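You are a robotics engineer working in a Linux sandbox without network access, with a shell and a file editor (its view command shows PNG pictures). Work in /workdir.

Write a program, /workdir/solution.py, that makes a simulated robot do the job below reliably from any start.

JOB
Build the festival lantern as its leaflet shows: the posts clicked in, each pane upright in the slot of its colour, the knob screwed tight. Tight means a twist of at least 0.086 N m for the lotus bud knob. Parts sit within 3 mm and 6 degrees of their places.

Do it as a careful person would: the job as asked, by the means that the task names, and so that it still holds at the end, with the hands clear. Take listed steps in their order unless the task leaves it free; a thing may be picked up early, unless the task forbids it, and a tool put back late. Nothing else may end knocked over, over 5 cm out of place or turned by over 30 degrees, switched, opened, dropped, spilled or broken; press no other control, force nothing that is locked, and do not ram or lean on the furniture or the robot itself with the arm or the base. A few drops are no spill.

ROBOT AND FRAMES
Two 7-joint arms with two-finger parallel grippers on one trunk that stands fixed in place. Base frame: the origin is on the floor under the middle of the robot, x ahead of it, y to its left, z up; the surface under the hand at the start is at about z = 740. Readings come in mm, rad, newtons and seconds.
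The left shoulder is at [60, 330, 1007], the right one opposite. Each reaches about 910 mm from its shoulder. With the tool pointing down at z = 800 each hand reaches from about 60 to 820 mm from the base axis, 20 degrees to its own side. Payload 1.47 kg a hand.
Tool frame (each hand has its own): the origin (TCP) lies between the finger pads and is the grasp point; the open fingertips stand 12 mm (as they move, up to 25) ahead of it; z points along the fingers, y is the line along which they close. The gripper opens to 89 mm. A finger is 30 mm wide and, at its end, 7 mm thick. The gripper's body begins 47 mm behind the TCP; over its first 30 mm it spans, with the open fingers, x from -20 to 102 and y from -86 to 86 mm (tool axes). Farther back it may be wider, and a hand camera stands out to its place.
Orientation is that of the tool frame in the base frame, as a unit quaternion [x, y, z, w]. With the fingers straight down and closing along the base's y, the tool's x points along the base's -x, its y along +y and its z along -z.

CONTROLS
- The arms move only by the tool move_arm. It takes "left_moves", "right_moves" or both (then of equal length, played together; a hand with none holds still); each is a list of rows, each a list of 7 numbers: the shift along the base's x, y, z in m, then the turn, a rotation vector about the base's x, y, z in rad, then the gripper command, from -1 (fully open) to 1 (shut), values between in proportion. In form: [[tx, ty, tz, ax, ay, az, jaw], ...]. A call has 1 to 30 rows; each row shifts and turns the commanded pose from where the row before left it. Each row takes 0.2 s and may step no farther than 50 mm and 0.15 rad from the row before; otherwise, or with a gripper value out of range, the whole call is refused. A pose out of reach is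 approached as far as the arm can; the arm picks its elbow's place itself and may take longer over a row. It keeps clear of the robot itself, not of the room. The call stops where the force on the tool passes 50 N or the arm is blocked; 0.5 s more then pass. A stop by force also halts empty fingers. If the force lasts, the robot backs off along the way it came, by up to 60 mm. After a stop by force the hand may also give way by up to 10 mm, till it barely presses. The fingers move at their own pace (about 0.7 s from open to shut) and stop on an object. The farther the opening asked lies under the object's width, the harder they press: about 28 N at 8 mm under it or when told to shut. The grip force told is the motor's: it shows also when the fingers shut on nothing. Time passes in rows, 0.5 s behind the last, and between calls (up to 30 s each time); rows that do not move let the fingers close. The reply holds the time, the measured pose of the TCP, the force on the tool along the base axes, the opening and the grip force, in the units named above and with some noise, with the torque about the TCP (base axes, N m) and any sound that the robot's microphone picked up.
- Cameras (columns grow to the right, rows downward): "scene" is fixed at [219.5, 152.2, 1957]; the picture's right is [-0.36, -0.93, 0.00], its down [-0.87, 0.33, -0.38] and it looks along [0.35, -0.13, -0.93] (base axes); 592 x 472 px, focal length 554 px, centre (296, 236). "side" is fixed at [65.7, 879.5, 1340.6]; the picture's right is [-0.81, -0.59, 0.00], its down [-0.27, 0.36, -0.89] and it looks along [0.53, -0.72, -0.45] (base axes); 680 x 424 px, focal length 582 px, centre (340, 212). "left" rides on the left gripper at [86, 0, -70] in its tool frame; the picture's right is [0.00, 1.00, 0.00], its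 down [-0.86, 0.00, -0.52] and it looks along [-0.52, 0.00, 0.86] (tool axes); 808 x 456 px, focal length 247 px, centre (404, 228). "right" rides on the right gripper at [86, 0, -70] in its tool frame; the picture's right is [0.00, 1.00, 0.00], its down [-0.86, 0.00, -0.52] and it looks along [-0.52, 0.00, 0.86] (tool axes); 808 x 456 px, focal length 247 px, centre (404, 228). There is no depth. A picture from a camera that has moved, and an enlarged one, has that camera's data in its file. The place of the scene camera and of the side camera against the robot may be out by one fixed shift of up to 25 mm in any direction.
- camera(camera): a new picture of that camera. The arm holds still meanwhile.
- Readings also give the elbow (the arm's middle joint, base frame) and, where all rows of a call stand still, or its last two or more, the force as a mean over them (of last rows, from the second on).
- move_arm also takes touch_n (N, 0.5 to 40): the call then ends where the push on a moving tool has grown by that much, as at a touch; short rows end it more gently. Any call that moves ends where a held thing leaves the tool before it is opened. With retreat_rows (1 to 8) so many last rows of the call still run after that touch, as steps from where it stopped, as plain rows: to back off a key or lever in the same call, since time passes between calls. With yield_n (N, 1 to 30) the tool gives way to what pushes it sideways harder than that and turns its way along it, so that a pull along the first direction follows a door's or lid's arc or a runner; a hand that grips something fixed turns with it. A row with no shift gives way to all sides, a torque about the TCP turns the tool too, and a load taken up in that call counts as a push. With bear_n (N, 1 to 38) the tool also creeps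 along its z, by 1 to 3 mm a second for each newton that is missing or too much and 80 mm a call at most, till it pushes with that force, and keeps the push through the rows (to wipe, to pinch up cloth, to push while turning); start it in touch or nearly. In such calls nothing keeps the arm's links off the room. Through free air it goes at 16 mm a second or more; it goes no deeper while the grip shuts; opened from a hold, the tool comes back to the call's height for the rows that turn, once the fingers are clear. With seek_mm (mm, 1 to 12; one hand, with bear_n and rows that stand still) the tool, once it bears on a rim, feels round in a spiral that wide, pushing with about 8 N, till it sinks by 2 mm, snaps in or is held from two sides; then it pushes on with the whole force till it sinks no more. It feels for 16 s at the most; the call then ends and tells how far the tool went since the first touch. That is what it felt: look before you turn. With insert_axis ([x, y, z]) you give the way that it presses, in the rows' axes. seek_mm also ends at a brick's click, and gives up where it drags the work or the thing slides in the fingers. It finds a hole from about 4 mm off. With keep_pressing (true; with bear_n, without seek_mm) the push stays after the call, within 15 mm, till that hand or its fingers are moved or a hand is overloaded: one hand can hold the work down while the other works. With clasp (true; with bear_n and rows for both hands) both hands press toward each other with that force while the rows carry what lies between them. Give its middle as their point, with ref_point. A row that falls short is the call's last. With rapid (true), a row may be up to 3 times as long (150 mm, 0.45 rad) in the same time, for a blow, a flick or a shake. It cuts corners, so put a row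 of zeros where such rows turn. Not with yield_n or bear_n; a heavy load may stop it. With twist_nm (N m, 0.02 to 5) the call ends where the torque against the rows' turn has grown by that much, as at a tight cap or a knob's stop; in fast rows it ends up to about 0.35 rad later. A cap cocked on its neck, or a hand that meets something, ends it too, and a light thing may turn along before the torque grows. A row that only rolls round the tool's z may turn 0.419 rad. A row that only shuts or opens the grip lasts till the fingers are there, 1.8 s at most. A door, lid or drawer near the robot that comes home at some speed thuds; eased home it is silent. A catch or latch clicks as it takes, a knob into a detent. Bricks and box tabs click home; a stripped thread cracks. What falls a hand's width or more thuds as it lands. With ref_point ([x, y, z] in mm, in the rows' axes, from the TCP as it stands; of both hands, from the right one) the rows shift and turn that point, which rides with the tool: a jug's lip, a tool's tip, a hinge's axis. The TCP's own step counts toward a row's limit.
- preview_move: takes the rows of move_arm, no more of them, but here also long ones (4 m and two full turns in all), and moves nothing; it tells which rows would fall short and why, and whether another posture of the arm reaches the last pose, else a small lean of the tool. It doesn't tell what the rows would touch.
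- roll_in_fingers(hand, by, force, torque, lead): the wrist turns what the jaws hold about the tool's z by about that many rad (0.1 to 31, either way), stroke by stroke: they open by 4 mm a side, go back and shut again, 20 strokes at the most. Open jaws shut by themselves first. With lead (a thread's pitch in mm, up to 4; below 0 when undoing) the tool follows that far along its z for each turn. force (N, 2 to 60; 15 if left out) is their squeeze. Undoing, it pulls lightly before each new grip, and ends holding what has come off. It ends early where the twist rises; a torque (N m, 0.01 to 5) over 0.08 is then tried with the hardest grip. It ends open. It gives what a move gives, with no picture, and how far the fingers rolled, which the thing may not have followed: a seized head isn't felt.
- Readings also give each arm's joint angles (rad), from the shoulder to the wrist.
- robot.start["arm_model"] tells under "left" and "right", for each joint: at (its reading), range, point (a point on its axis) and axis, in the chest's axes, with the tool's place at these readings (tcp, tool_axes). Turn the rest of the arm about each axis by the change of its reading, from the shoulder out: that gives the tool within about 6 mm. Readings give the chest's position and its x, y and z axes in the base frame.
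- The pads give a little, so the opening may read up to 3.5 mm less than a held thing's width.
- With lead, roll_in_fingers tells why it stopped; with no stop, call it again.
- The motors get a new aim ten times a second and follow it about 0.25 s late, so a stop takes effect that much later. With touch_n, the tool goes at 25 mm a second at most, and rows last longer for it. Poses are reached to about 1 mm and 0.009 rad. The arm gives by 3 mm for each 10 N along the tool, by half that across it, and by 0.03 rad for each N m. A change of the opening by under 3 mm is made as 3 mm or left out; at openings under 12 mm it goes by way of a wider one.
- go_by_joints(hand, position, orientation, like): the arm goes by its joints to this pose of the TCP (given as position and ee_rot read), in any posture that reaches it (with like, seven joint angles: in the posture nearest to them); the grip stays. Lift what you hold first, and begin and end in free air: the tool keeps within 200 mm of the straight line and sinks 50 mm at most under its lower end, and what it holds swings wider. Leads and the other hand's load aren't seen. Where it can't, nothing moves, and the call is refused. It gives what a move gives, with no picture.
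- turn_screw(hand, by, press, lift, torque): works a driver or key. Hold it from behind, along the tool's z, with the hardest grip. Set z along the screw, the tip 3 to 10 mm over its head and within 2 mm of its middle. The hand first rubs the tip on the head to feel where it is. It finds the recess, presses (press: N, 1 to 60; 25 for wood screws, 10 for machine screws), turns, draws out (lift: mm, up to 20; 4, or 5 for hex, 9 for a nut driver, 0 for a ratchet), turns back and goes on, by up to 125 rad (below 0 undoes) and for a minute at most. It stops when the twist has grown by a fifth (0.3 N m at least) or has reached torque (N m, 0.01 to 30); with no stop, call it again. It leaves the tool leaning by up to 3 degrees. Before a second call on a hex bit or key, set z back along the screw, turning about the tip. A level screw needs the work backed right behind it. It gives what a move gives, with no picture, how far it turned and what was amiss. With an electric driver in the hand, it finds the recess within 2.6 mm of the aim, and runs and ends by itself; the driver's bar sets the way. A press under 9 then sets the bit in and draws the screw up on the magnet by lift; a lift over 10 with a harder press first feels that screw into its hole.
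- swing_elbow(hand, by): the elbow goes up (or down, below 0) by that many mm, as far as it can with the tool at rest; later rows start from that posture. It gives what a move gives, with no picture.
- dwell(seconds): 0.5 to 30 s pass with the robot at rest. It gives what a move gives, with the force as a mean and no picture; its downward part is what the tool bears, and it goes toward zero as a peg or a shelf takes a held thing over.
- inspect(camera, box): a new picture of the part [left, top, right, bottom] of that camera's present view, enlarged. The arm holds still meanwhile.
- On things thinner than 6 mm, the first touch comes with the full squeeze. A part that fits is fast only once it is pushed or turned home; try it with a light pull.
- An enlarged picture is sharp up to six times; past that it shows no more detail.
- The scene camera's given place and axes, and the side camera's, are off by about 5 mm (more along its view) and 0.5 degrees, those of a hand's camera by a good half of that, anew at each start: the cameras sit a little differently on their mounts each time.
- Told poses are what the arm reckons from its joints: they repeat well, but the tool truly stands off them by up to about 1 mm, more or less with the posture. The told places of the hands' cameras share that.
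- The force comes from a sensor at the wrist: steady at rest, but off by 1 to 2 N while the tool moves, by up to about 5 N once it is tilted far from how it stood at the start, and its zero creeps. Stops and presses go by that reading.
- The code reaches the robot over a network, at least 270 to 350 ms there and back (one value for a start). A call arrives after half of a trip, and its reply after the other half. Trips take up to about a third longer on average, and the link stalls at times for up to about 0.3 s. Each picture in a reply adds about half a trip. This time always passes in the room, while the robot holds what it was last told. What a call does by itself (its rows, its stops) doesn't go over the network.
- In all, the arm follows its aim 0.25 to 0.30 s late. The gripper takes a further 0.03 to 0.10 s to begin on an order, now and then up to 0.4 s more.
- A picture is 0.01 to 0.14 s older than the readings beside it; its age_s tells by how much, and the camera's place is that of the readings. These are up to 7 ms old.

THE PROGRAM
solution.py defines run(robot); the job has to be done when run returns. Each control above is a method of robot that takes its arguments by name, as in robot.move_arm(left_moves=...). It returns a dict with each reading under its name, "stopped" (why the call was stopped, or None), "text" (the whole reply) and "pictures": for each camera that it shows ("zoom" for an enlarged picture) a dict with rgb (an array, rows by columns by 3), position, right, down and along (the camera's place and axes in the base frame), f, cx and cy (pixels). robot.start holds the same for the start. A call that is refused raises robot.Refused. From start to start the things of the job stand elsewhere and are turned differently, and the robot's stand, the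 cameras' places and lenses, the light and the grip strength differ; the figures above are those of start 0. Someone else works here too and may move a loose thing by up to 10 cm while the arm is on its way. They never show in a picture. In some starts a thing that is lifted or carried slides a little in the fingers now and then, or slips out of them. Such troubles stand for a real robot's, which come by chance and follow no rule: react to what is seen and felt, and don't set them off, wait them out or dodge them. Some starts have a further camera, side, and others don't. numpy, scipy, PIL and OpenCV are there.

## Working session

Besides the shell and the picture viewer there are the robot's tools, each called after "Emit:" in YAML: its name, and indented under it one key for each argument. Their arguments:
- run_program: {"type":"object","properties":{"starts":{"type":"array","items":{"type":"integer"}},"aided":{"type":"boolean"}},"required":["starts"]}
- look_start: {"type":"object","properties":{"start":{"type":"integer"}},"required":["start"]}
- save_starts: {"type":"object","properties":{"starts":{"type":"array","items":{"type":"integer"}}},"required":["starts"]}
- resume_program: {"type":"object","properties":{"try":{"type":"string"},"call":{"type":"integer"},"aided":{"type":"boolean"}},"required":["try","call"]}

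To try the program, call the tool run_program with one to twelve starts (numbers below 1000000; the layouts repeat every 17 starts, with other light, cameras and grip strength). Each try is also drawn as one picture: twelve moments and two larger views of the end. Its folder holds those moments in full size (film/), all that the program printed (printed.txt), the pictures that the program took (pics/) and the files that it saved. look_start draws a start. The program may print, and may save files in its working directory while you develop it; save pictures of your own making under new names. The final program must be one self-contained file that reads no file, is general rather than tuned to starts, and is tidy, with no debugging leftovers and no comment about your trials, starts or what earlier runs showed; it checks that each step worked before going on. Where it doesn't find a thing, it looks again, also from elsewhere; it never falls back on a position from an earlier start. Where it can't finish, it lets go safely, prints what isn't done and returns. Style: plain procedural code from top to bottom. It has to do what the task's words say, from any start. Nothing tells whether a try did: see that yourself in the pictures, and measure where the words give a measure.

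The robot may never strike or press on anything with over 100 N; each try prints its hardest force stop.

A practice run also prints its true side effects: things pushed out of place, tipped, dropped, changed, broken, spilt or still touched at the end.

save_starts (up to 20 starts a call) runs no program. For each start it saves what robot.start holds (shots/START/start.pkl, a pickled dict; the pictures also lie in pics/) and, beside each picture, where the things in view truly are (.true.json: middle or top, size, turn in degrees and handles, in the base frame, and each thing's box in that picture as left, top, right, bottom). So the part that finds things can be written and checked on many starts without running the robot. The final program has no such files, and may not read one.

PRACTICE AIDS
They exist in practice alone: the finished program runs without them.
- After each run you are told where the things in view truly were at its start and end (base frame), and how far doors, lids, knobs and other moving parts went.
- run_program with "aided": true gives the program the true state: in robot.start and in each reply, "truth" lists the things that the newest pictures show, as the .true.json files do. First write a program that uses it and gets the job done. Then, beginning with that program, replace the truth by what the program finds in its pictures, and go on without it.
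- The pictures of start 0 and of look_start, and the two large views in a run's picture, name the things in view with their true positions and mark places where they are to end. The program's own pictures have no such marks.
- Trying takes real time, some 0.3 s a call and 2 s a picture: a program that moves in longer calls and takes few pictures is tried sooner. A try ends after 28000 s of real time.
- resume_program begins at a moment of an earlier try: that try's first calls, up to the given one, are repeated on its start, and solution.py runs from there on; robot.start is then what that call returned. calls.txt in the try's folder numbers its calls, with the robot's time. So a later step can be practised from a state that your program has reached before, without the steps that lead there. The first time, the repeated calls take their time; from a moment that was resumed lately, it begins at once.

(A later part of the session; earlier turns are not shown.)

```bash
    return carry(thing["pose"], thing["shape"]["middle"])


def skin_of(things):
    return np.vstack([carry(t["pose"], t["shape"]["skin"]) for t in things] + [vec(0, 0, -1000)])


def known_things(but=()):
    names = [t["name"] for t in but]
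    return [t for t in THINGS.values() if not t["lost"] and t["name"] not in names]


def is_upright(thing):
    return thing["pose"][1][2, 2] > 0.9


E
cat > src/30_arm.py <<'E'
# ---------------------------------------------------------------- the arms: reach and bulk

def shoulder(hand):
    return vec(*STATE["model"][hand]["point"][1]) + STATE["chest position"]


def tool_pose(hand):
    return vec(*STATE[hand + "_position"]), Rotation.from_quat(STATE[hand + "_ee_rot"]).as_matrix()


def joints(hand):
    return vec(*STATE[hand + "_joint angles"])


def chain(hand, q):
    """The joints' points and axes and the tool's pose at the joint angles q."""
    model = STATE["model"][hand]
    p, R = vec(*STATE["chest position"]), np.eye(3)
    points, axes = np.empty((7, 3)), np.empty((7, 3))
    for i in range(7):
        points[i], axes[i] = p + R @ model["point"][i], R @ model["axis"][i]
        R = R @ turn(model["axis"][i] * (q[i] - model["at"][i]))
        p = points[i] - R @ model["point"][i]
    return points, axes, (p + R @ model["tcp"], R @ model["tool_axes"].T)


def stretch(hand, pose):
    """The least distance from shoulder to wrist that the pose needs; the arm has 649 mm."""
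    z = pose[1][:, 2]
    d = pose[0] - 247 * z - shoulder(hand)
    along = d @ z
    return math.hypot(along, math.sqrt(max(0.0, d @ d - along ** 2)) - 76)


def solve(hand, pose, near=None):
    """Joint angles for the pose with the elbow up and the wrist not turned over, or None."""
    if stretch(hand, pose) > 648:
        return None
    if near is None:
        out = heading(pose[0] - 247 * pose[1][:, 2] - shoulder(hand))
        level = align(pose[1][:, 2], -UP) @ pose[1]
        lean = math.asin(np.clip(pose[1][:, 2] @ spin(out)[:, 0], -1, 1))
        near = vec(-SIDE[hand] * out, 0.5, 0, 1.6, 0, 1.1 - lean, SIDE[hand] * wrap(heading(level[:, 0]) - out))
    q = near.copy()
    for _ in range(40):
        points, axes, (p, R) = chain(hand, q)
        miss = np.r_[(pose[0] - p) / 300, cv2.Rodrigues(pose[1] @ R.T)[0].ravel()]
        if norm(miss) < 1e-3:
            low, high = vec(-2.5, -1.8, -1.2, 0.58, -1.7, -1.2, -2.85), vec(2.5, 1.8, 1.2, 2.85, 1.7, 2.6, 2.85)
            roomy = norm((points[4] - shoulder(hand))[:2]) > 210
            return q if roomy and (q > low).all() and (q < high).all() else None
        J = np.vstack([np.cross(axes, p - points).T / 300, axes.T])
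        pull = -0.3 * q * vec(0, 0, 1, 0, 0.3, 0, 0)
        step = pull + J.T @ np.linalg.solve(J @ J.T + 1e-4 * np.eye(6), miss - J @ pull)
        q += step * min(1.0, 0.35 / np.abs(step).max())
    return None


def arm_balls(hand, q):
    """Balls (x, y, z, radius) that cover the arm from the elbow to the gripper."""
    points, axes, (p, R) = chain(hand, q)
    elbow, wrist, flange = points[3], points[4], points[6]
    root = wrist + axes[4] * ((elbow - wrist) @ axes[4])
    cheek = wrist + 62 * SIDE[hand] * axes[5]
    knuckle = flange - 97 * R[:, 2]
    balls = [(elbow, 65), (root, 55), (wrist, 45), ((wrist + cheek) / 2, 45), ((wrist + knuckle) / 2, 45)]
    balls += [(cheek + t * (root - cheek), 44 + 14 * t) for t in (0, 0.15, 0.3, 0.45, 0.6, 0.8)]
    balls += [(knuckle + t * (flange - knuckle), 43) for t in (0, 0.33, 0.67, 1)]
    return np.array([[*centre, radius] for centre, radius in balls])


def finger_tip(width):
    """How far the fingertips stand ahead of the TCP at this opening."""
    return math.sqrt(55 ** 2 - (width / 2 - 9) ** 2) - 30


def hand_boxes(width):
    """Boxes (low corner, high corner) that cover the gripper, in the tool frame, the camera's last."""
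    w, tip = width / 2, finger_tip(width)
    finger = [(15, w, w + 7.5, tip - 14, tip), (15, w, w + 13, tip - 38, tip - 14),
              (16, w + 3, w + 23, tip - 52, tip - 36), (16, w + 3, w + 41, tip - 72, tip - 50)]
    boxes = [[(-x, min(s * y0, s * y1), z0), (x, max(s * y0, s * y1), z1)]
             for x, y0, y1, z0, z1 in finger for s in (-1, 1)]
    wide = max(54, w + 41)
    boxes += [[(-20, -wide, -80), (20, wide, -47)], [(-36, -60, -150), (36, 60, -77)],
              [(36, -8, -150), (92, 8, -92)], [(72, -14, -110), (116, 14, -60)]]
    return np.array(boxes)


def box_corners(boxes):
    picks = np.array(list(itertools.product((0, 1), repeat=3)))
    return boxes[:, picks, np.arange(3)].reshape(-1, 3)


def robot_balls(hand):
    """The whole arm and its hand as they stand now, roughly."""
    hand_balls = np.array([[0, 0, -100, 62], [0, 50, -50, 42], [0, -50, -50, 42], [94, 0, -85, 32],
                           [0, 30, 0, 32], [0, -30, 0, 32]], float)
    return np.vstack([arm_balls(hand, joints(hand)), np.c_[carry(tool_pose(hand), hand_balls[:, :3]), hand_balls[:, 3]]])


def obstacles(hand, but=()):
    """What the hand has to keep clear of: the things, without those named, and the other arm."""
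    points = skin_of([t for t in known_things(but) if t["hand"] != hand])
    return {"points": points, "tree": cKDTree(points), "balls": robot_balls(OTHER[hand])}


def hand_gap(pose, width, world, table=True):
    """The room between the gripper at this pose and everything else, up to 30 mm."""
    boxes = hand_boxes(width)
    gap = min(30.0, carry(pose, box_corners(boxes))[:, 2].min() - TABLE + (0 if table else 30))
    local = (world["points"] - pose[0]) @ pose[1]
    near = ((local > boxes[:, 0].min(axis=0) - gap) & (local < boxes[:, 1].max(axis=0) + gap)).all(axis=1)
    balls = np.vstack([np.c_[local[near], np.zeros(near.sum())],
                       np.c_[(world["balls"][:, :3] - pose[0]) @ pose[1], world["balls"][:, 3] + 15]])
    out = np.maximum(boxes[:, :1] - balls[:, :3], balls[:, :3] - boxes[:, 1:])
    distance = np.linalg.norm(np.maximum(out, 0), axis=2) + np.minimum(out.max(axis=2), 0)
    return min(gap, (distance - balls[:, 3]).min())


def arm_gap(hand, q, world):
    balls, others = arm_balls(hand, q), world["balls"]
    things = world["tree"].query(balls[:, :3], distance_upper_bound=120)[0]
    apart = np.linalg.norm(balls[:, None, :3] - others[:, :3], axis=2) - others[:, 3] - 15
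    return (np.minimum.reduce([things, balls[:, 2] - TABLE, apart.min(axis=1)]) - balls[:, 3]).min()


def load_gap(pose, load, world):
    """The room round what the hand holds; load is its skin in the tool frame."""
    if load is None:
        return 30.0
    points, others = carry(pose, load), world["balls"]
    apart = np.linalg.norm(points[::8, None] - others[:, :3], axis=2) - others[:, 3]
    return min(30.0, world["tree"].query(points, distance_upper_bound=30)[0].min(),
               points[:, 2].min() - TABLE, apart.min())


E
cat > src/40_vision.py <<'E'
# ---------------------------------------------------------------- pictures
# Colours are compared as (log R/G, log G/B), after the picture is scaled so that the table has
# its usual brown. Each colour is a line in that plane, from glare to deep shade.

WOOD = vec(130, 98, 66)
COLOURS = {
    "wood": [(0.23, 0.29, 0.28, 0.39)], "white": [(0.0, 0.02, 0.08, 0.2)],
    "lacquer": [(0.55, 0.0, 1.1, 0.2)], "silk": [(0.22, 0.7, 0.33, 1.35)],
    "bamboo": [(0.2, 0.5, 0.33, 0.75)], "gold": [(0.2, 0.8, 0.6, 1.2)],
    "flame": [(0.3, 0.8, 0.55, 1.3)], "pink": [(0.5, -0.25, 0.85, -0.4)],
    "orange": [(0.5, 0.7, 0.72, 0.95)], "blue": [(-0.3, -0.3, -0.5, -0.45)],
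    "green": [(-0.35, 0.55, -0.65, 0.85)], "yellow": [(0.12, 0.9, 0.22, 1.35)],
    "red": [(0.85, 0.1, 1.25, 0.25)], "purple": [(0.3, -0.45, 0.5, -0.7)]}
COLOURS["paper"] = COLOURS["white"] + COLOURS["gold"] + [(0.08, 0.2, 0.1, 0.3)] + COLOURS["red"]
COLOURS["any"] = [line for colour in PANE_ORDER for line in COLOURS[colour]]
HAND_EYE = (vec(86, 0, -70), np.array([[0, -0.856, -0.517], [1, 0, 0], [0, -0.517, 0.856]]))


def chroma(rgb):
    logs = np.log(rgb + 12)
    return logs[..., :2] - logs[..., 1:]


def likeness(rgb, colour):
    """0 to 1: how well these pixels fit the colour."""
    seen, best = chroma(rgb), 0.0
    for line in np.array(COLOURS[colour], np.float32):
        along, off = line[2:] - line[:2], seen - line[:2]
        off = off - np.clip(off @ along / (along @ along), 0, 1)[..., None] * along
        best = np.maximum(best, np.exp(-(off ** 2).sum(axis=-1) / (2 * 0.09 ** 2)))
    dark = 95 if colour == "white" else 25
    return best * np.clip((rgb.max(axis=-1) - dark) / 20, 0, 1)


def white_balance(rgb):
    """The gains that give the table, the commonest brownish colour, its usual brown."""
    pixels = cv2.blur(rgb, (5, 5))[::4, ::4].reshape(-1, 3)
    seen, wood = chroma(pixels), chroma(WOOD)
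    for reach in (0.2, 0.15, 0.1, 0.1, 0.07):
        near = np.linalg.norm(seen - wood, axis=1) < reach
        if near.sum() < 50:
            return np.ones(3, np.float32)
        wood = np.median(seen[near], axis=0)
    return (WOOD / np.median(pixels[near], axis=0)).astype(np.float32)


def make_view(camera, picture):
    rgb = np.asarray(picture["rgb"], np.float32)
    if camera not in STATE["gains"]:
        STATE["gains"][camera] = white_balance(rgb)
    u, _, vt = np.linalg.svd(np.array([picture["right"], picture["down"], picture["along"]]).T)
    told = (vec(*picture["position"]), u @ vt)
    return {"camera": camera, "told": told, "pose": compose(told, STATE["mounts"][camera]),
            "f": picture["f"], "centre": vec(picture["cx"], picture["cy"]) - 0.5, "fields": {},
            "rgb": cv2.GaussianBlur(rgb * STATE["gains"][camera], (0, 0), 0.7),
            "hands": {h: (tool_pose(h), STATE[h + "_width"], arm_balls(h, joints(h))) for h in HANDS}}


def project(view, points):
    local = (points - view["pose"][0]) @ view["pose"][1]
    return local[..., :2] / np.maximum(local[..., 2:], 1.0) * view["f"] + view["centre"]


def in_picture(view, pixels, border=3):
    return ((pixels > border) & (pixels < vec(*view["rgb"].shape[1::-1]) - 1 - border)).all(axis=-1)


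def sample(image, pixels):
    pixels = pixels.astype(np.float32)
    return cv2.remap(image, pixels[..., 0], pixels[..., 1], cv2.INTER_LINEAR)


def ray_to(view, pixel, z):
    ray = view["pose"][1] @ [*((pixel - view["centre"]) / view["f"]), 1.0]
    return view["pose"][0] + ray * (z - view["pose"][0][2]) / min(ray[2], -1e-3)


def pixels_per_mm(view, point):
    return view["f"] / max(40.0, (point - view["pose"][0]) @ view["pose"][1][:, 2])


def photo(camera, points=None):
    """A new picture, enlarged round the points if they are given; None if they are out of view."""
    if points is None:
        return make_view(camera, STATE["robot"].camera(camera=camera)["pictures"][camera])
    whole = dict(STATE["whole"][camera])
    told = compose(tool_pose(camera), HAND_EYE) if camera in HANDS else whole["told"]
    whole["pose"] = compose(told, STATE["mounts"][camera])
    pixels = project(whole, points)
    pixels = pixels[in_picture(whole, pixels)]
    if len(pixels) < 0.15 * len(points):
        return None
    size = vec(*whole["rgb"].shape[1::-1])
    half = np.maximum(np.ptp(pixels, axis=0) / 2 + 12 * pixels_per_mm(whole, points.mean(axis=0)), size / 12)
    half = min(0.5, (half / size).max()) * size
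    middle = np.clip((pixels.min(axis=0) + pixels.max(axis=0)) / 2, half, size - half)
    box = [int(round(x)) for x in (*(middle - half), *(middle + half))]
    return make_view(camera, STATE["robot"].inspect(camera=camera, box=box)["pictures"]["zoom"])


# ---------------------------------------------------------------- what a camera should see

def behind_solids(points, eye, planes, starts):
    height = points @ planes[:, :3].T + planes[:, 3] + 0.25
    rise = (eye - points) @ planes[:, :3].T
    cross = -height / np.where(np.abs(rise) < 1e-9, 1e-9, rise)
    enter = np.maximum.reduceat(np.where(rise <= -1e-9, cross, 0.0), starts, axis=1)
    leave = np.minimum.reduceat(np.where(rise > -1e-9, cross, 1.0), starts, axis=1)
    return (np.maximum(enter, 0) < np.minimum(leave, 1)).any(axis=1)


def passes_near(points, eye, centre, radius):
    rays = points - eye
    along = np.clip(rays @ (centre - eye) / (rays ** 2).sum(axis=1), 0, 1)
    return np.linalg.norm(eye + along[:, None] * rays - centre, axis=1) < radius


def behind_robot(view, points):
    eye, hidden = view["pose"][0], np.zeros(len(points), bool)
    for hand, (pose, width, balls) in view["hands"].items():
        own = view["camera"] == hand
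        boxes = hand_boxes(width)[:9 if own else None] + [[-1.0], [1.0]]
        planes = np.vstack([np.r_[np.c_[-np.eye(3), low], np.c_[np.eye(3), -high]] for low, high in boxes])
        back = invert(pose)
        hidden |= behind_solids(carry(back, points), carry(back, eye), planes, np.arange(len(boxes)) * 6)
        for ball in ([] if own else balls):
            hidden |= passes_near(points, eye, ball[:3], ball[3])
    return hidden


def in_sight(view, points):
    """Which points are in the picture and hidden neither by a thing nor by the robot."""
    eye = view["pose"][0]
    seen = in_picture(view, project(view, points)) & (points[:, 2] > TABLE - 2)
    seen[seen] = ~behind_robot(view, points[seen])
    for thing in known_things():
        shape, back = thing["shape"], invert(thing["pose"])
        test = seen & passes_near(points, eye, middle_of(thing), shape["radius"])
        if test.any():
            seen[test] = ~behind_solids(carry(back, points[test]), carry(back, eye), shape["planes"], shape["starts"])
    return seen


def outline(thing, eye):
    """Points and directions of the thing's edges and of its outline as seen from the eye."""
    rods, local = thing["shape"]["rods"], carry(invert(thing["pose"]), eye)
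    to_eye = local - rods[:, :3]
    ratio = (rods[:, 3] + rods[:, 4] * to_eye[:, 2]) / (np.linalg.norm(to_eye[:, :2], axis=1) + 1e-6)
    rods, to_eye, ratio = (a[np.abs(ratio) < 0.95] for a in (rods, to_eye, ratio))
    edges = [thing["shape"]["edges"]]
    for side in (-1, 1):
        angle = np.arctan2(to_eye[:, 1], to_eye[:, 0]) + side * np.arccos(ratio)
        out = np.c_[np.cos(angle), np.sin(angle), np.zeros(len(angle))]
        edges.append(np.c_[rods[:, :3] + rods[:, 3:4] * out, unit(UP + rods[:, 4:] * out)])
    edges = np.vstack(edges)
    return np.c_[carry(thing["pose"], edges[:, :3]), edges[:, 3:] @ thing["pose"][1].T]


def thin_out(count, most):
    return np.random.default_rng(0).permutation(count)[:most]


def edges_in_sight(view, things, most):
    """Edge points that the view shows, and the edges' normals in the picture."""
    edges = np.vstack([outline(thing, view["pose"][0]) for thing in things])
    edges = edges[thin_out(len(edges), most)]
    edges = edges[in_sight(view, edges[:, :3])]
    along = unit(project(view, edges[:, :3] + 0.1 * edges[:, 3:]) - project(view, edges[:, :3]))
    return edges[:, :3], along[:, ::-1] * [1, -1]


def dots_in_sight(view, things, most):
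    points = np.vstack([carry(t["pose"], t["shape"]["dots"][:, :3]) for t in things])
    normals = np.vstack([t["shape"]["dots"][:, 3:] @ t["pose"][1].T for t in things])
    colours = np.concatenate([np.where(t["shape"]["colours"] == "own", str(t["colour"]), t["shape"]["colours"])
                              for t in things])
    facing = (normals * unit(view["pose"][0] - points)).sum(axis=1)
    chosen = np.flatnonzero(facing > np.random.default_rng(0).uniform(0.08, 1, len(points)))
    chosen = chosen[thin_out(len(chosen), most)]
    chosen = chosen[in_sight(view, points[chosen])]
    return points[chosen], colours[chosen]


# ---------------------------------------------------------------- matching shapes to pictures

def edge_field(view, blur):
    """Per pixel the edge's direction as a doubled angle, of length near 1 at clear edges."""
    blur = max(0.75, round(blur * 4) / 4)
    if blur not in view["fields"]:
        image = cv2.GaussianBlur(np.log(view["rgb"] + 25), (0, 0), blur)
        gx, gy = (cv2.Sobel(image, -1, i, 1 - i, scale=0.32 * math.hypot(blur, 0.9)) for i in (1, 0))
        field = np.dstack([(gx * gx - gy * gy).sum(axis=2), (2 * gx * gy).sum(axis=2)])
        view["fields"][blur] = field / (np.linalg.norm(field, axis=2, keepdims=True) + 0.2 ** 2)
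    return view["fields"][blur]


def colour_field(view, colour):
    if colour not in view["fields"]:
        view["fields"][colour] = likeness(view["rgb"], colour).astype(np.float32)
    return view["fields"][colour]


def match(view, things, shifts, step):
    """For each shift of the things, how well their edges and their colours fit the picture."""
    points, normals = edges_in_sight(view, things, 500)
    if len(points) < 12:
        return np.zeros(len(shifts))
    field = edge_field(view, 0.45 * step * pixels_per_mm(view, points.mean(axis=0)))
    doubled = np.c_[normals[:, 0] ** 2 - normals[:, 1] ** 2, 2 * normals[:, 0] * normals[:, 1]]
    score = (sample(field, project(view, points + shifts[:, None])) * doubled).sum(axis=(1, 2)) / (len(points) + 15)
    dots, colours = dots_in_sight(view, things, 150)
    for colour in set(colours):
        pixels = project(view, dots[colours == colour] + shifts[:, None])
        score += 0.6 * sample(colour_field(view, colour), pixels).sum(axis=1) / (len(dots) + 5)
    return score


def search(things, views, shifts, step, turns=(np.eye(3),), pivot=None):
    """Move the first thing, with its riders, to the best of the turned and shifted poses."""
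    p, R = things[0]["pose"]
    pivot = middle_of(things[0]) if pivot is None else pivot
    best = (-math.inf, None)
    for rotation in turns:
        pose = (pivot + rotation @ (p - pivot), rotation @ R)
        set_pose(things[0], pose)
        scores = sum(match(view, things, shifts, step) for view in views) - 1e-4 * np.linalg.norm(shifts, axis=1)
        if scores.max() > best[0]:
            best = (scores.max(), shifted(pose, shifts[scores.argmax()]))
    set_pose(things[0], best[1])
    return best[0] / len(views)


def find_edges(view, points, normals, window):
    """How far along its normal each point's edge lies in the picture (px), and how clear it is."""
    steps = np.linspace(-2.2 * window - 1, 2.2 * window + 1, 29)
    pitch = steps[1] - steps[0]
    pixels = project(view, points)[:, None] + steps[:, None] * normals[:, None]
    along = normals[:, None, ::-1] * [1.3, -1.3]
    profile = sum(sample(view["rgb"], pixels + k * along) for k in (-1, 0, 1)) / 3
    slope = np.linalg.norm(np.gradient(profile, pitch, axis=1), axis=2)
    slope /= profile.mean(axis=(1, 2))[:, None] + 30
    peak = (slope[:, 1:-1] > slope[:, :-2]) & (slope[:, 1:-1] >= slope[:, 2:])
    merit = peak * np.sqrt(slope[:, 1:-1]) * np.exp(-0.5 * (steps[1:-1] / window) ** 2)
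    rows, best = np.arange(len(points)), merit.argmax(axis=1) + 1
    before, at, after = slope[rows, best - 1], slope[rows, best], slope[rows, best + 1]
    offsets = steps[best] + pitch * np.clip(0.5 * (before - after) / (before - 2 * at + after - 1e-9), -1, 1)
    return offsets, peak[rows, best - 1] * np.clip((at - 0.012) / 0.03, 0, 1)


def slack(shift, tilt, axes=np.eye(3)):
    """Weights for how far a pose may stray: mm along and degrees about the axes."""
    frame = np.kron(np.eye(2), axes)
    return frame @ np.diag(1 / np.r_[np.ones(3) * shift, np.ones(3) * tilt * DEG] ** 2) @ frame.T


def nudged(pose, step):
    return pose[0] + step[:3], turn(step[3:]) @ pose[1]


def fit(groups, views, mounts=None, windows=(1.6, 1.1, 0.8, 0.6, 0.5)):
    """Refine poses on the edges. A group is (things moved as one, slack); each view may stray a
    little too, and so may the mounts of the cameras in the dictionary of their slacks."""
    mounts = mounts or {}
    priors = [weights for _, weights in groups] + [slack(0.4, 0.06)] * len(views) + list(mounts.values())
    total = np.zeros((len(priors), 6))
    for window in windows:
        H, g = np.zeros((total.size, total.size)), np.zeros(total.size)
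        for k, weights in enumerate(priors):
            H[6 * k:6 * k + 6, 6 * k:6 * k + 6], g[6 * k:6 * k + 6] = weights, -weights @ total[k]
        for (i, (things, _)), (j, view) in itertools.product(enumerate(groups), enumerate(views)):
            points, normals = edges_in_sight(view, things, 1500)
            if len(points) < 8:
                continue
            scale = pixels_per_mm(view, points.mean(axis=0))
            reach = max(1.0, window * min(scale, 4.0))
            offsets, clear = find_edges(view, points, normals, reach)
            weight = clear / (1 + (offsets / (0.7 * reach)) ** 2) ** 2 / max(0.7, 0.4 * scale) ** 2
            eye, axes = view["pose"]
            local = (points - eye) @ axes
            slope = np.c_[normals, -(normals * local[:, :2]).sum(axis=1) / local[:, 2]] * view["f"] / local[:, 2:]
            pull = slope @ axes.T
            blocks = {i: np.c_[pull, np.cross(points - things[0]["pose"][0], pull)],
                      len(groups) + j: -np.c_[pull, np.cross(points - eye, pull)]}
            if view["camera"] in mounts:
                blocks[len(groups) + len(views) + list(mounts).index(view["camera"])] = -np.c_[slope, np.cross(local, slope)]
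            J, where = np.hstack(list(blocks.values())), np.concatenate([6 * k + np.arange(6) for k in blocks])
            H[np.ix_(where, where)] += J.T @ (J * weight[:, None])
            g[where] += J.T @ (weight * offsets)
        steps = np.linalg.solve(H, g).reshape(-1, 6)
        total += steps
        for (things, _), step in zip(groups, steps):
            set_pose(things[0], nudged(things[0]["pose"], step))
        for camera, step in zip(mounts, steps[len(groups) + len(views):]):
            STATE["mounts"][camera] = nudged(STATE["mounts"][camera], step)
        for view, stray in zip(views, total[len(groups):]):
            view["pose"] = nudged(compose(view["told"], STATE["mounts"][view["camera"]]), stray)


def evidence(things, views):
    """Shares of the things' edges and colours that the views bear out, and the edge points seen."""
    hits, tints = [np.zeros(0)], [np.zeros(0)]
    for view in views:
        points, normals = edges_in_sight(view, things, 1500)
        if len(points) >= 8:
            reach = max(1.0, 0.5 * min(4.0, pixels_per_mm(view, points.mean(axis=0))))
            offsets, clear = find_edges(view, points, normals, reach)
            hits.append(clear * (np.abs(offsets) < reach))
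        dots, colours = dots_in_sight(view, things, 300)
        for colour in set(colours):
            tints.append(likeness(sample(view["rgb"], project(view, dots[colours == colour])[None])[0], colour))
    hits, tints = np.concatenate(hits), np.concatenate(tints)
    return hits.sum() / (len(hits) + 5), (tints.sum() + 1) / (len(tints) + 2), len(hits)


def borne_out(things, views):
    edges, colours, _ = evidence(things, views)
    return edges > 0.4 and colours > 0.3


E
cat > src/50_find.py <<'E'
# ---------------------------------------------------------------- finding things on the table

# kind: colours to look for, their height over the table, the size of their patch
LOOKS = {"leaflet": (["white"], 130, 110), "base": (["lacquer"], 18, 50), "roof": (["silk"], 15, 50),
         "frame": (["lacquer"], 8, 55), "rack": (["green", "blue", "purple"], 90, 50),
         "block": (["bamboo"], 35, 25), "drum": (["gold", "white"], 45, 14), "lamp": (["white", "flame"], 32, 9),
         "knob": (["pink"], 14, 8), "post": (["bamboo"], 6, 7), "pane": (None, 5, 20)}
FLAT = slack((8, 8, 0.2), (0.05, 0.05, 5))


def patches(view, thing, count):
    """Places on the table where the thing's colours show and no known thing accounts for them."""
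    colours, height, size = LOOKS[thing["kind"]]
    seen = np.max([colour_field(view, colour) for colour in colours or [thing["colour"]]], axis=0)
    free = np.zeros(seen.shape, np.uint8)
    table = grid(TABLE_X, TABLE_Y, [TABLE + height])[[0, 1, 3, 2]]
    rim = np.vstack([np.linspace(a, b, 20) for a, b in zip(table, np.roll(table, 1, axis=0))])
    rim = rim[(rim - view["pose"][0]) @ view["pose"][1][:, 2] > 30]
    cv2.fillConvexPoly(free, cv2.convexHull(project(view, rim).astype(np.int32)), 1)
    for other in known_things(family(thing)):
        skin = skin_of([other])[:-1]
        if (colours or other["colour"] or other["kind"] == "leaflet") and in_picture(view, project(view, skin)).any():
            hull = cv2.convexHull(np.clip(project(view, skin), -3000, 3000).astype(np.int32))
            cv2.fillConvexPoly(free, hull, 0)
            cv2.polylines(free, [hull], True, 0, 3)
    scale = pixels_per_mm(view, ray_to(view, view["centre"], TABLE))
    seen = cv2.GaussianBlur(seen * free, (0, 0), size * scale)
    places = []
    for _ in range(count):
        _, top, _, pixel = cv2.minMaxLoc(seen)
        if top < 0.04:
            break
        places.append(ray_to(view, vec(*pixel), TABLE + height))
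        cv2.circle(seen, pixel, int(max(2 * size, 30) * scale), 0, -1)
    return places


def resting_ways(thing):
    """The axes with which the thing can rest on the table, and how many turns each needs."""
    kind = thing["kind"]
    on_side = lambda lean: turn([0, math.pi / 2 - lean, 0])
    if kind == "knob":
        return [(on_side(-4 * DEG), 1), (np.eye(3), 0)]
    if kind == "post":
        return [(on_side(0), 1), (np.eye(3), 0)]
    if kind == "pane":
        return [(turn([math.pi / 2, 0, 0]), 2)]
    if kind in ROUND:
        return [(np.eye(3), 0), (on_side(0), 1)]
    return [(np.eye(3), SYMMETRY[kind])]


def rest_at(thing, place, R, floor=TABLE):
    skin, middle = thing["shape"]["skin"] @ R.T, R @ thing["shape"]["middle"]
    low = 0.0 if R[2, 2] > 0.999 else skin[:, 2].min()
    return vec(place[0] - middle[0], place[1] - middle[1], floor - low), R


def home_in(thing, view, reach, symmetry, step):
    """Search the table round the thing's pose, coarse to fine; symmetry 0 means no turn."""
    things = family(thing)
    notch = min(0.3, 1.5 * step / thing["shape"]["radius"])
    angles = span(math.pi / symmetry, notch) if symmetry else [0.0]
    if thing["kind"] == "leaflet":
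        angles = span(0.8, notch)
    search(things, [view], grid(span(reach, step), span(reach, step)), step, [spin(a) for a in angles])
    fine = span(1.5 * step, step / 3)
    angles = span(notch, notch / 3) if symmetry else [0.0]
    return search(things, [view], grid(fine, fine), step / 3, [spin(a) for a in angles])


def find(thing, view):
    """Look for the thing all over the view, and make sure of it in an enlarged picture."""
    kind, things = thing["kind"], family(thing)
    size = LOOKS[kind][2]
    reach, step = (100, 9) if kind == "leaflet" else (max(21, min(size + 10, 50)), 3 if size < 30 else 4.5)
    reach = 60 if kind == "post" else reach
    for member in things:
        member["lost"] = False
    finds = []
    for place, (R, symmetry) in itertools.product(patches(view, thing, 4), resting_ways(thing)):
        set_pose(thing, rest_at(thing, place, R))
        finds.append((home_in(thing, view, reach, symmetry, step), thing["pose"], symmetry))
    for score, pose, symmetry in sorted(finds, key=lambda found: -found[0])[:3]:
        set_pose(thing, pose)
        close = score > 0.3 and (view if kind == "leaflet" else photo(view["camera"], skin_of(things)[:-1]))
        if not close:
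            continue
        angles = span(0.12, 0.04) if symmetry == 1 and kind != "leaflet" else [0.0]
        search(things, [close], grid(span(5, 1), span(5, 1)), 1.2, [spin(a) for a in angles])
        fit([(things, slack((8, 8, 5), (2, 2, 5)) if kind == "leaflet" else FLAT)], [close])
        if borne_out(things, [close]):
            thing["view"] = close
            return True
    for member in things:
        member["lost"] = True
    return False


def sort_colours(pixel_sets):
    """Share out the six colours, one to each set of pixels."""
    def distance(pixels, colour):
        line = vec(*COLOURS[colour][0])
        return norm(np.median(chroma(pixels), axis=0) - (line[:2] + line[2:]) / 2) if len(pixels) else 1.0
    _, order = linear_sum_assignment([[distance(pixels, c) for c in PANE_ORDER] for pixels in pixel_sets])
    return [PANE_ORDER[k] for k in order]


def pixels_at(views, points):
    return np.vstack([sample(view["rgb"], project(view, points)[None])[0][in_sight(view, points)] for view in views])


E
cat > build.sh <<'E'
#!/bin/bash
# build.sh [dev file...]: solution.py = src + dev tails
cd /workdir; cat src/*.py "$@" > solution.py; python3 -m py_compile solution.py
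E
chmod +x build.sh
cat > dev/off.py <<'E'
# offline helpers
import glob,pickle,sys,time,json,os
sys.path.insert(0,'/workdir'); os.chdir('/workdir')
exec(''.join(open(f).read() for f in sorted(glob.glob('/workdir/src/*.py'))))
from mont import mont
from tr import truth
np.set_printoptions(suppress=True,precision=2,linewidth=170)
def init(d):
    STATE.clear(); THINGS.clear(); STATE.update({k:v for k,v in d.items() if k!='pictures'})
    STATE['model']={h:{k:np.array(v) for k,v in d['arm_model'][h].items()} for h in HANDS}
    STATE['gains']={}; STATE['mounts']={c:(np.zeros(3),np.eye(3)) for c in d['pictures']}
    STATE['whole']={c:make_view(c,p) for c,p in d['pictures'].items()}
def overlay(view,things):
    im=np.clip(view['rgb'][:,:,::-1],0,255).astype(np.uint8).copy()
    P,n=edges_in_sight(view,things,3000)
    for q in project(view,P): cv2.circle(im,tuple((q*8).round().astype(int).tolist()),5,(255,255,0),-1,cv2.LINE_AA,3)
    return im
E
cat > dev/t1.py <<'E'
exec(open('/workdir/dev/off.py').read())
def photo(c,pts=None): return STATE['whole'][c]
ims=[]
for s in eval(sys.argv[1]):
    init(pickle.load(open(f'shots/{s}/start.pkl','rb'))); v=STATE['whole']['scene']; T={t['name'].split()[-1] if 'pane' not in t['name'] else t['name']:t for t in truth(s)}
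    out=[];t0=time.time();off=np.zeros(2)
    for k in ('leaflet','base','roof','frame','rack','block','drum','lamp','knob'):
        t=add_thing(k,k)
        if k=='rack':
            for i in range(6): add_thing(f'pane {i}','pane',(vec(0,35*i-87.5,6),np.eye(3)),'rack','any')
        if k=='block':
            for i,q in enumerate(grid((-40,0,40),(-20,20),[5])): add_thing(f'post {i}','post',(q,np.eye(3)),'block')
        ok=find(t,v); 
        if not ok:
            for m in family(t): m['lost']=False
        e=evidence(family(t),[v]); d=middle_of(t)[:2]
        if k in T:
            d=d-T[k]['centre'][:2]
            if k=='base': off=d.copy()
            d-=off
        out.append(f"{k}{'' if ok else '!!'} {d.round().astype(int).tolist()} {e[0]:.2f} {e[1]:.2f}")
    print(s,round(time.time()-t0),' | '.join(out),flush=True); ims.append(overlay(v,list(THINGS.values())))
mont('v/a.png',ims[:6],3)
E
python3 dev/t1.py "[0,4,7,10,12,15]"
```

```text
bash: src/10_head.py: No such file or directory
bash: src/20_shapes.py: No such file or directory
bash: src/30_arm.py: No such file or directory
bash: src/40_vision.py: No such file or directory
bash: src/50_find.py: No such file or directory
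Traceback (most recent call last):
  File "/workdir/dev/t1.py", line 1, in <module>
    exec(open('/workdir/dev/off.py').read())
    ~~~~^^^^^^^^^^^^^^^^^^^^^^^^^^^^^^^^^^^^
  File "<string>", line 7, in <module>
NameError: name 'np' is not defined
```

```bash
cd /workdir; ls -la . dev src 2>&1 | head -70; ls /tmp/bash_jobs.$UID/ 2>/dev/null | wc -l; grep -l "def draw_base" -r /tmp/bash_jobs.$UID/ 2>/dev/null | head
```

```text
ls: cannot access 'src': No such file or directory
.:
total 60
drwxr-xr-x  8 agent agent 4096 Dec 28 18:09 .
drwxr-xr-x 22 root  root  4096 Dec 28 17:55 ..
-rwxr-xr-x  1 agent agent  148 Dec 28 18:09 build.sh
drwxr-xr-x  2 agent agent 4096 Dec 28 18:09 dev
-rw-r--r--  1 agent agent  599 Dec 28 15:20 mont.py
drwxr-xr-x  2 agent agent 4096 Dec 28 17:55 pics
drwxr-xr-x  6 agent agent 4096 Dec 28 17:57 runs
drwxr-xr-x 19 agent agent 4096 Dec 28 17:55 shots
-rw-r--r--  1 agent agent  572 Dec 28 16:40 show.py
-rw-r--r--  1 agent agent 6732 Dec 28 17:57 solution.py
drwxr-xr-x  3 agent agent 4096 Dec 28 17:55 start0
-rw-r--r--  1 agent agent  830 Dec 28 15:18 tr.py
drwxr-xr-x  2 agent agent 4096 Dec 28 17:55 v

dev:
total 52
drwxr-xr-x 2 agent agent 4096 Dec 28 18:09 .
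drwxr-xr-x 8 agent agent 4096 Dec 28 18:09 ..
-rw-r--r-- 1 agent agent  320 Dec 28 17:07 cal003.npy
-rw-r--r-- 1 agent agent 1828 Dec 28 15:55 e1.py
-rw-r--r-- 1 agent agent 3701 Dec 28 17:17 e2.py
-rw-r--r-- 1 agent agent 2545 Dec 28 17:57 e3.py
-rw-r--r-- 1 agent agent 2310 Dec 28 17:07 g1.py
-rw-r--r-- 1 agent agent 1365 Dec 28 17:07 g2.py
-rw-r--r-- 1 agent agent 2365 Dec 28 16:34 geo.py
-rw-r--r-- 1 agent agent 4187 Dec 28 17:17 lib0.py
-rw-r--r-- 1 agent agent  913 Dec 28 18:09 off.py
-rw-r--r-- 1 agent agent 1207 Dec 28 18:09 t1.py
1
Run 004 (start 1): base is loose (5 N), lifted by centre ring (TCP z 783.5, w 39) and moved 115 mm: NO side effect. Lamp placed OK (foot z 758). 
 Deltas seem relative to last COMMANDED pose (track it); each move has ~0.6mm/0.2deg random error, joints have deadband. Arm gets stuck in bad postures (joint 6/7 limit) -> need own IK + go_by_joints.
 Drum at 887,-209 with tilt 45: 'arm is stretched'. Posts pressed with 30N seek: z mid 827 (foot 759), no click told yet.
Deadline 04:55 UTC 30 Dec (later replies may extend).
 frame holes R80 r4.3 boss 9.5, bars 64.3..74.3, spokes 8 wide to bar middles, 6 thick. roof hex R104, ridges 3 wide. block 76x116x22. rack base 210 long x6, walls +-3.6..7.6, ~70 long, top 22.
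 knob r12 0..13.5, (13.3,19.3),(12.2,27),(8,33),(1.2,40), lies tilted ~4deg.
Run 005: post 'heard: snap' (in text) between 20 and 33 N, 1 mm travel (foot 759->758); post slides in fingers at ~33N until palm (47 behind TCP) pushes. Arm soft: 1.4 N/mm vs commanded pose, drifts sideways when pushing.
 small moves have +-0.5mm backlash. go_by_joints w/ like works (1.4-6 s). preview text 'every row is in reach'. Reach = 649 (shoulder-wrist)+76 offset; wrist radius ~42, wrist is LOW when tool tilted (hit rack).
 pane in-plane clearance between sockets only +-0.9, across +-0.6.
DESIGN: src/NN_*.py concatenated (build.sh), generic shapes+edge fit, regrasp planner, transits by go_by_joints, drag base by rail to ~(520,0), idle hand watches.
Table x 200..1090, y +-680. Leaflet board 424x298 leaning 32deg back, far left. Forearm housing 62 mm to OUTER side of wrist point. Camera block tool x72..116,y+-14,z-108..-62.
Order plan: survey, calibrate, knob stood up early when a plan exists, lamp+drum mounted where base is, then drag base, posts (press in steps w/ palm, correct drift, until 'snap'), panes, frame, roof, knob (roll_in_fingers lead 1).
```

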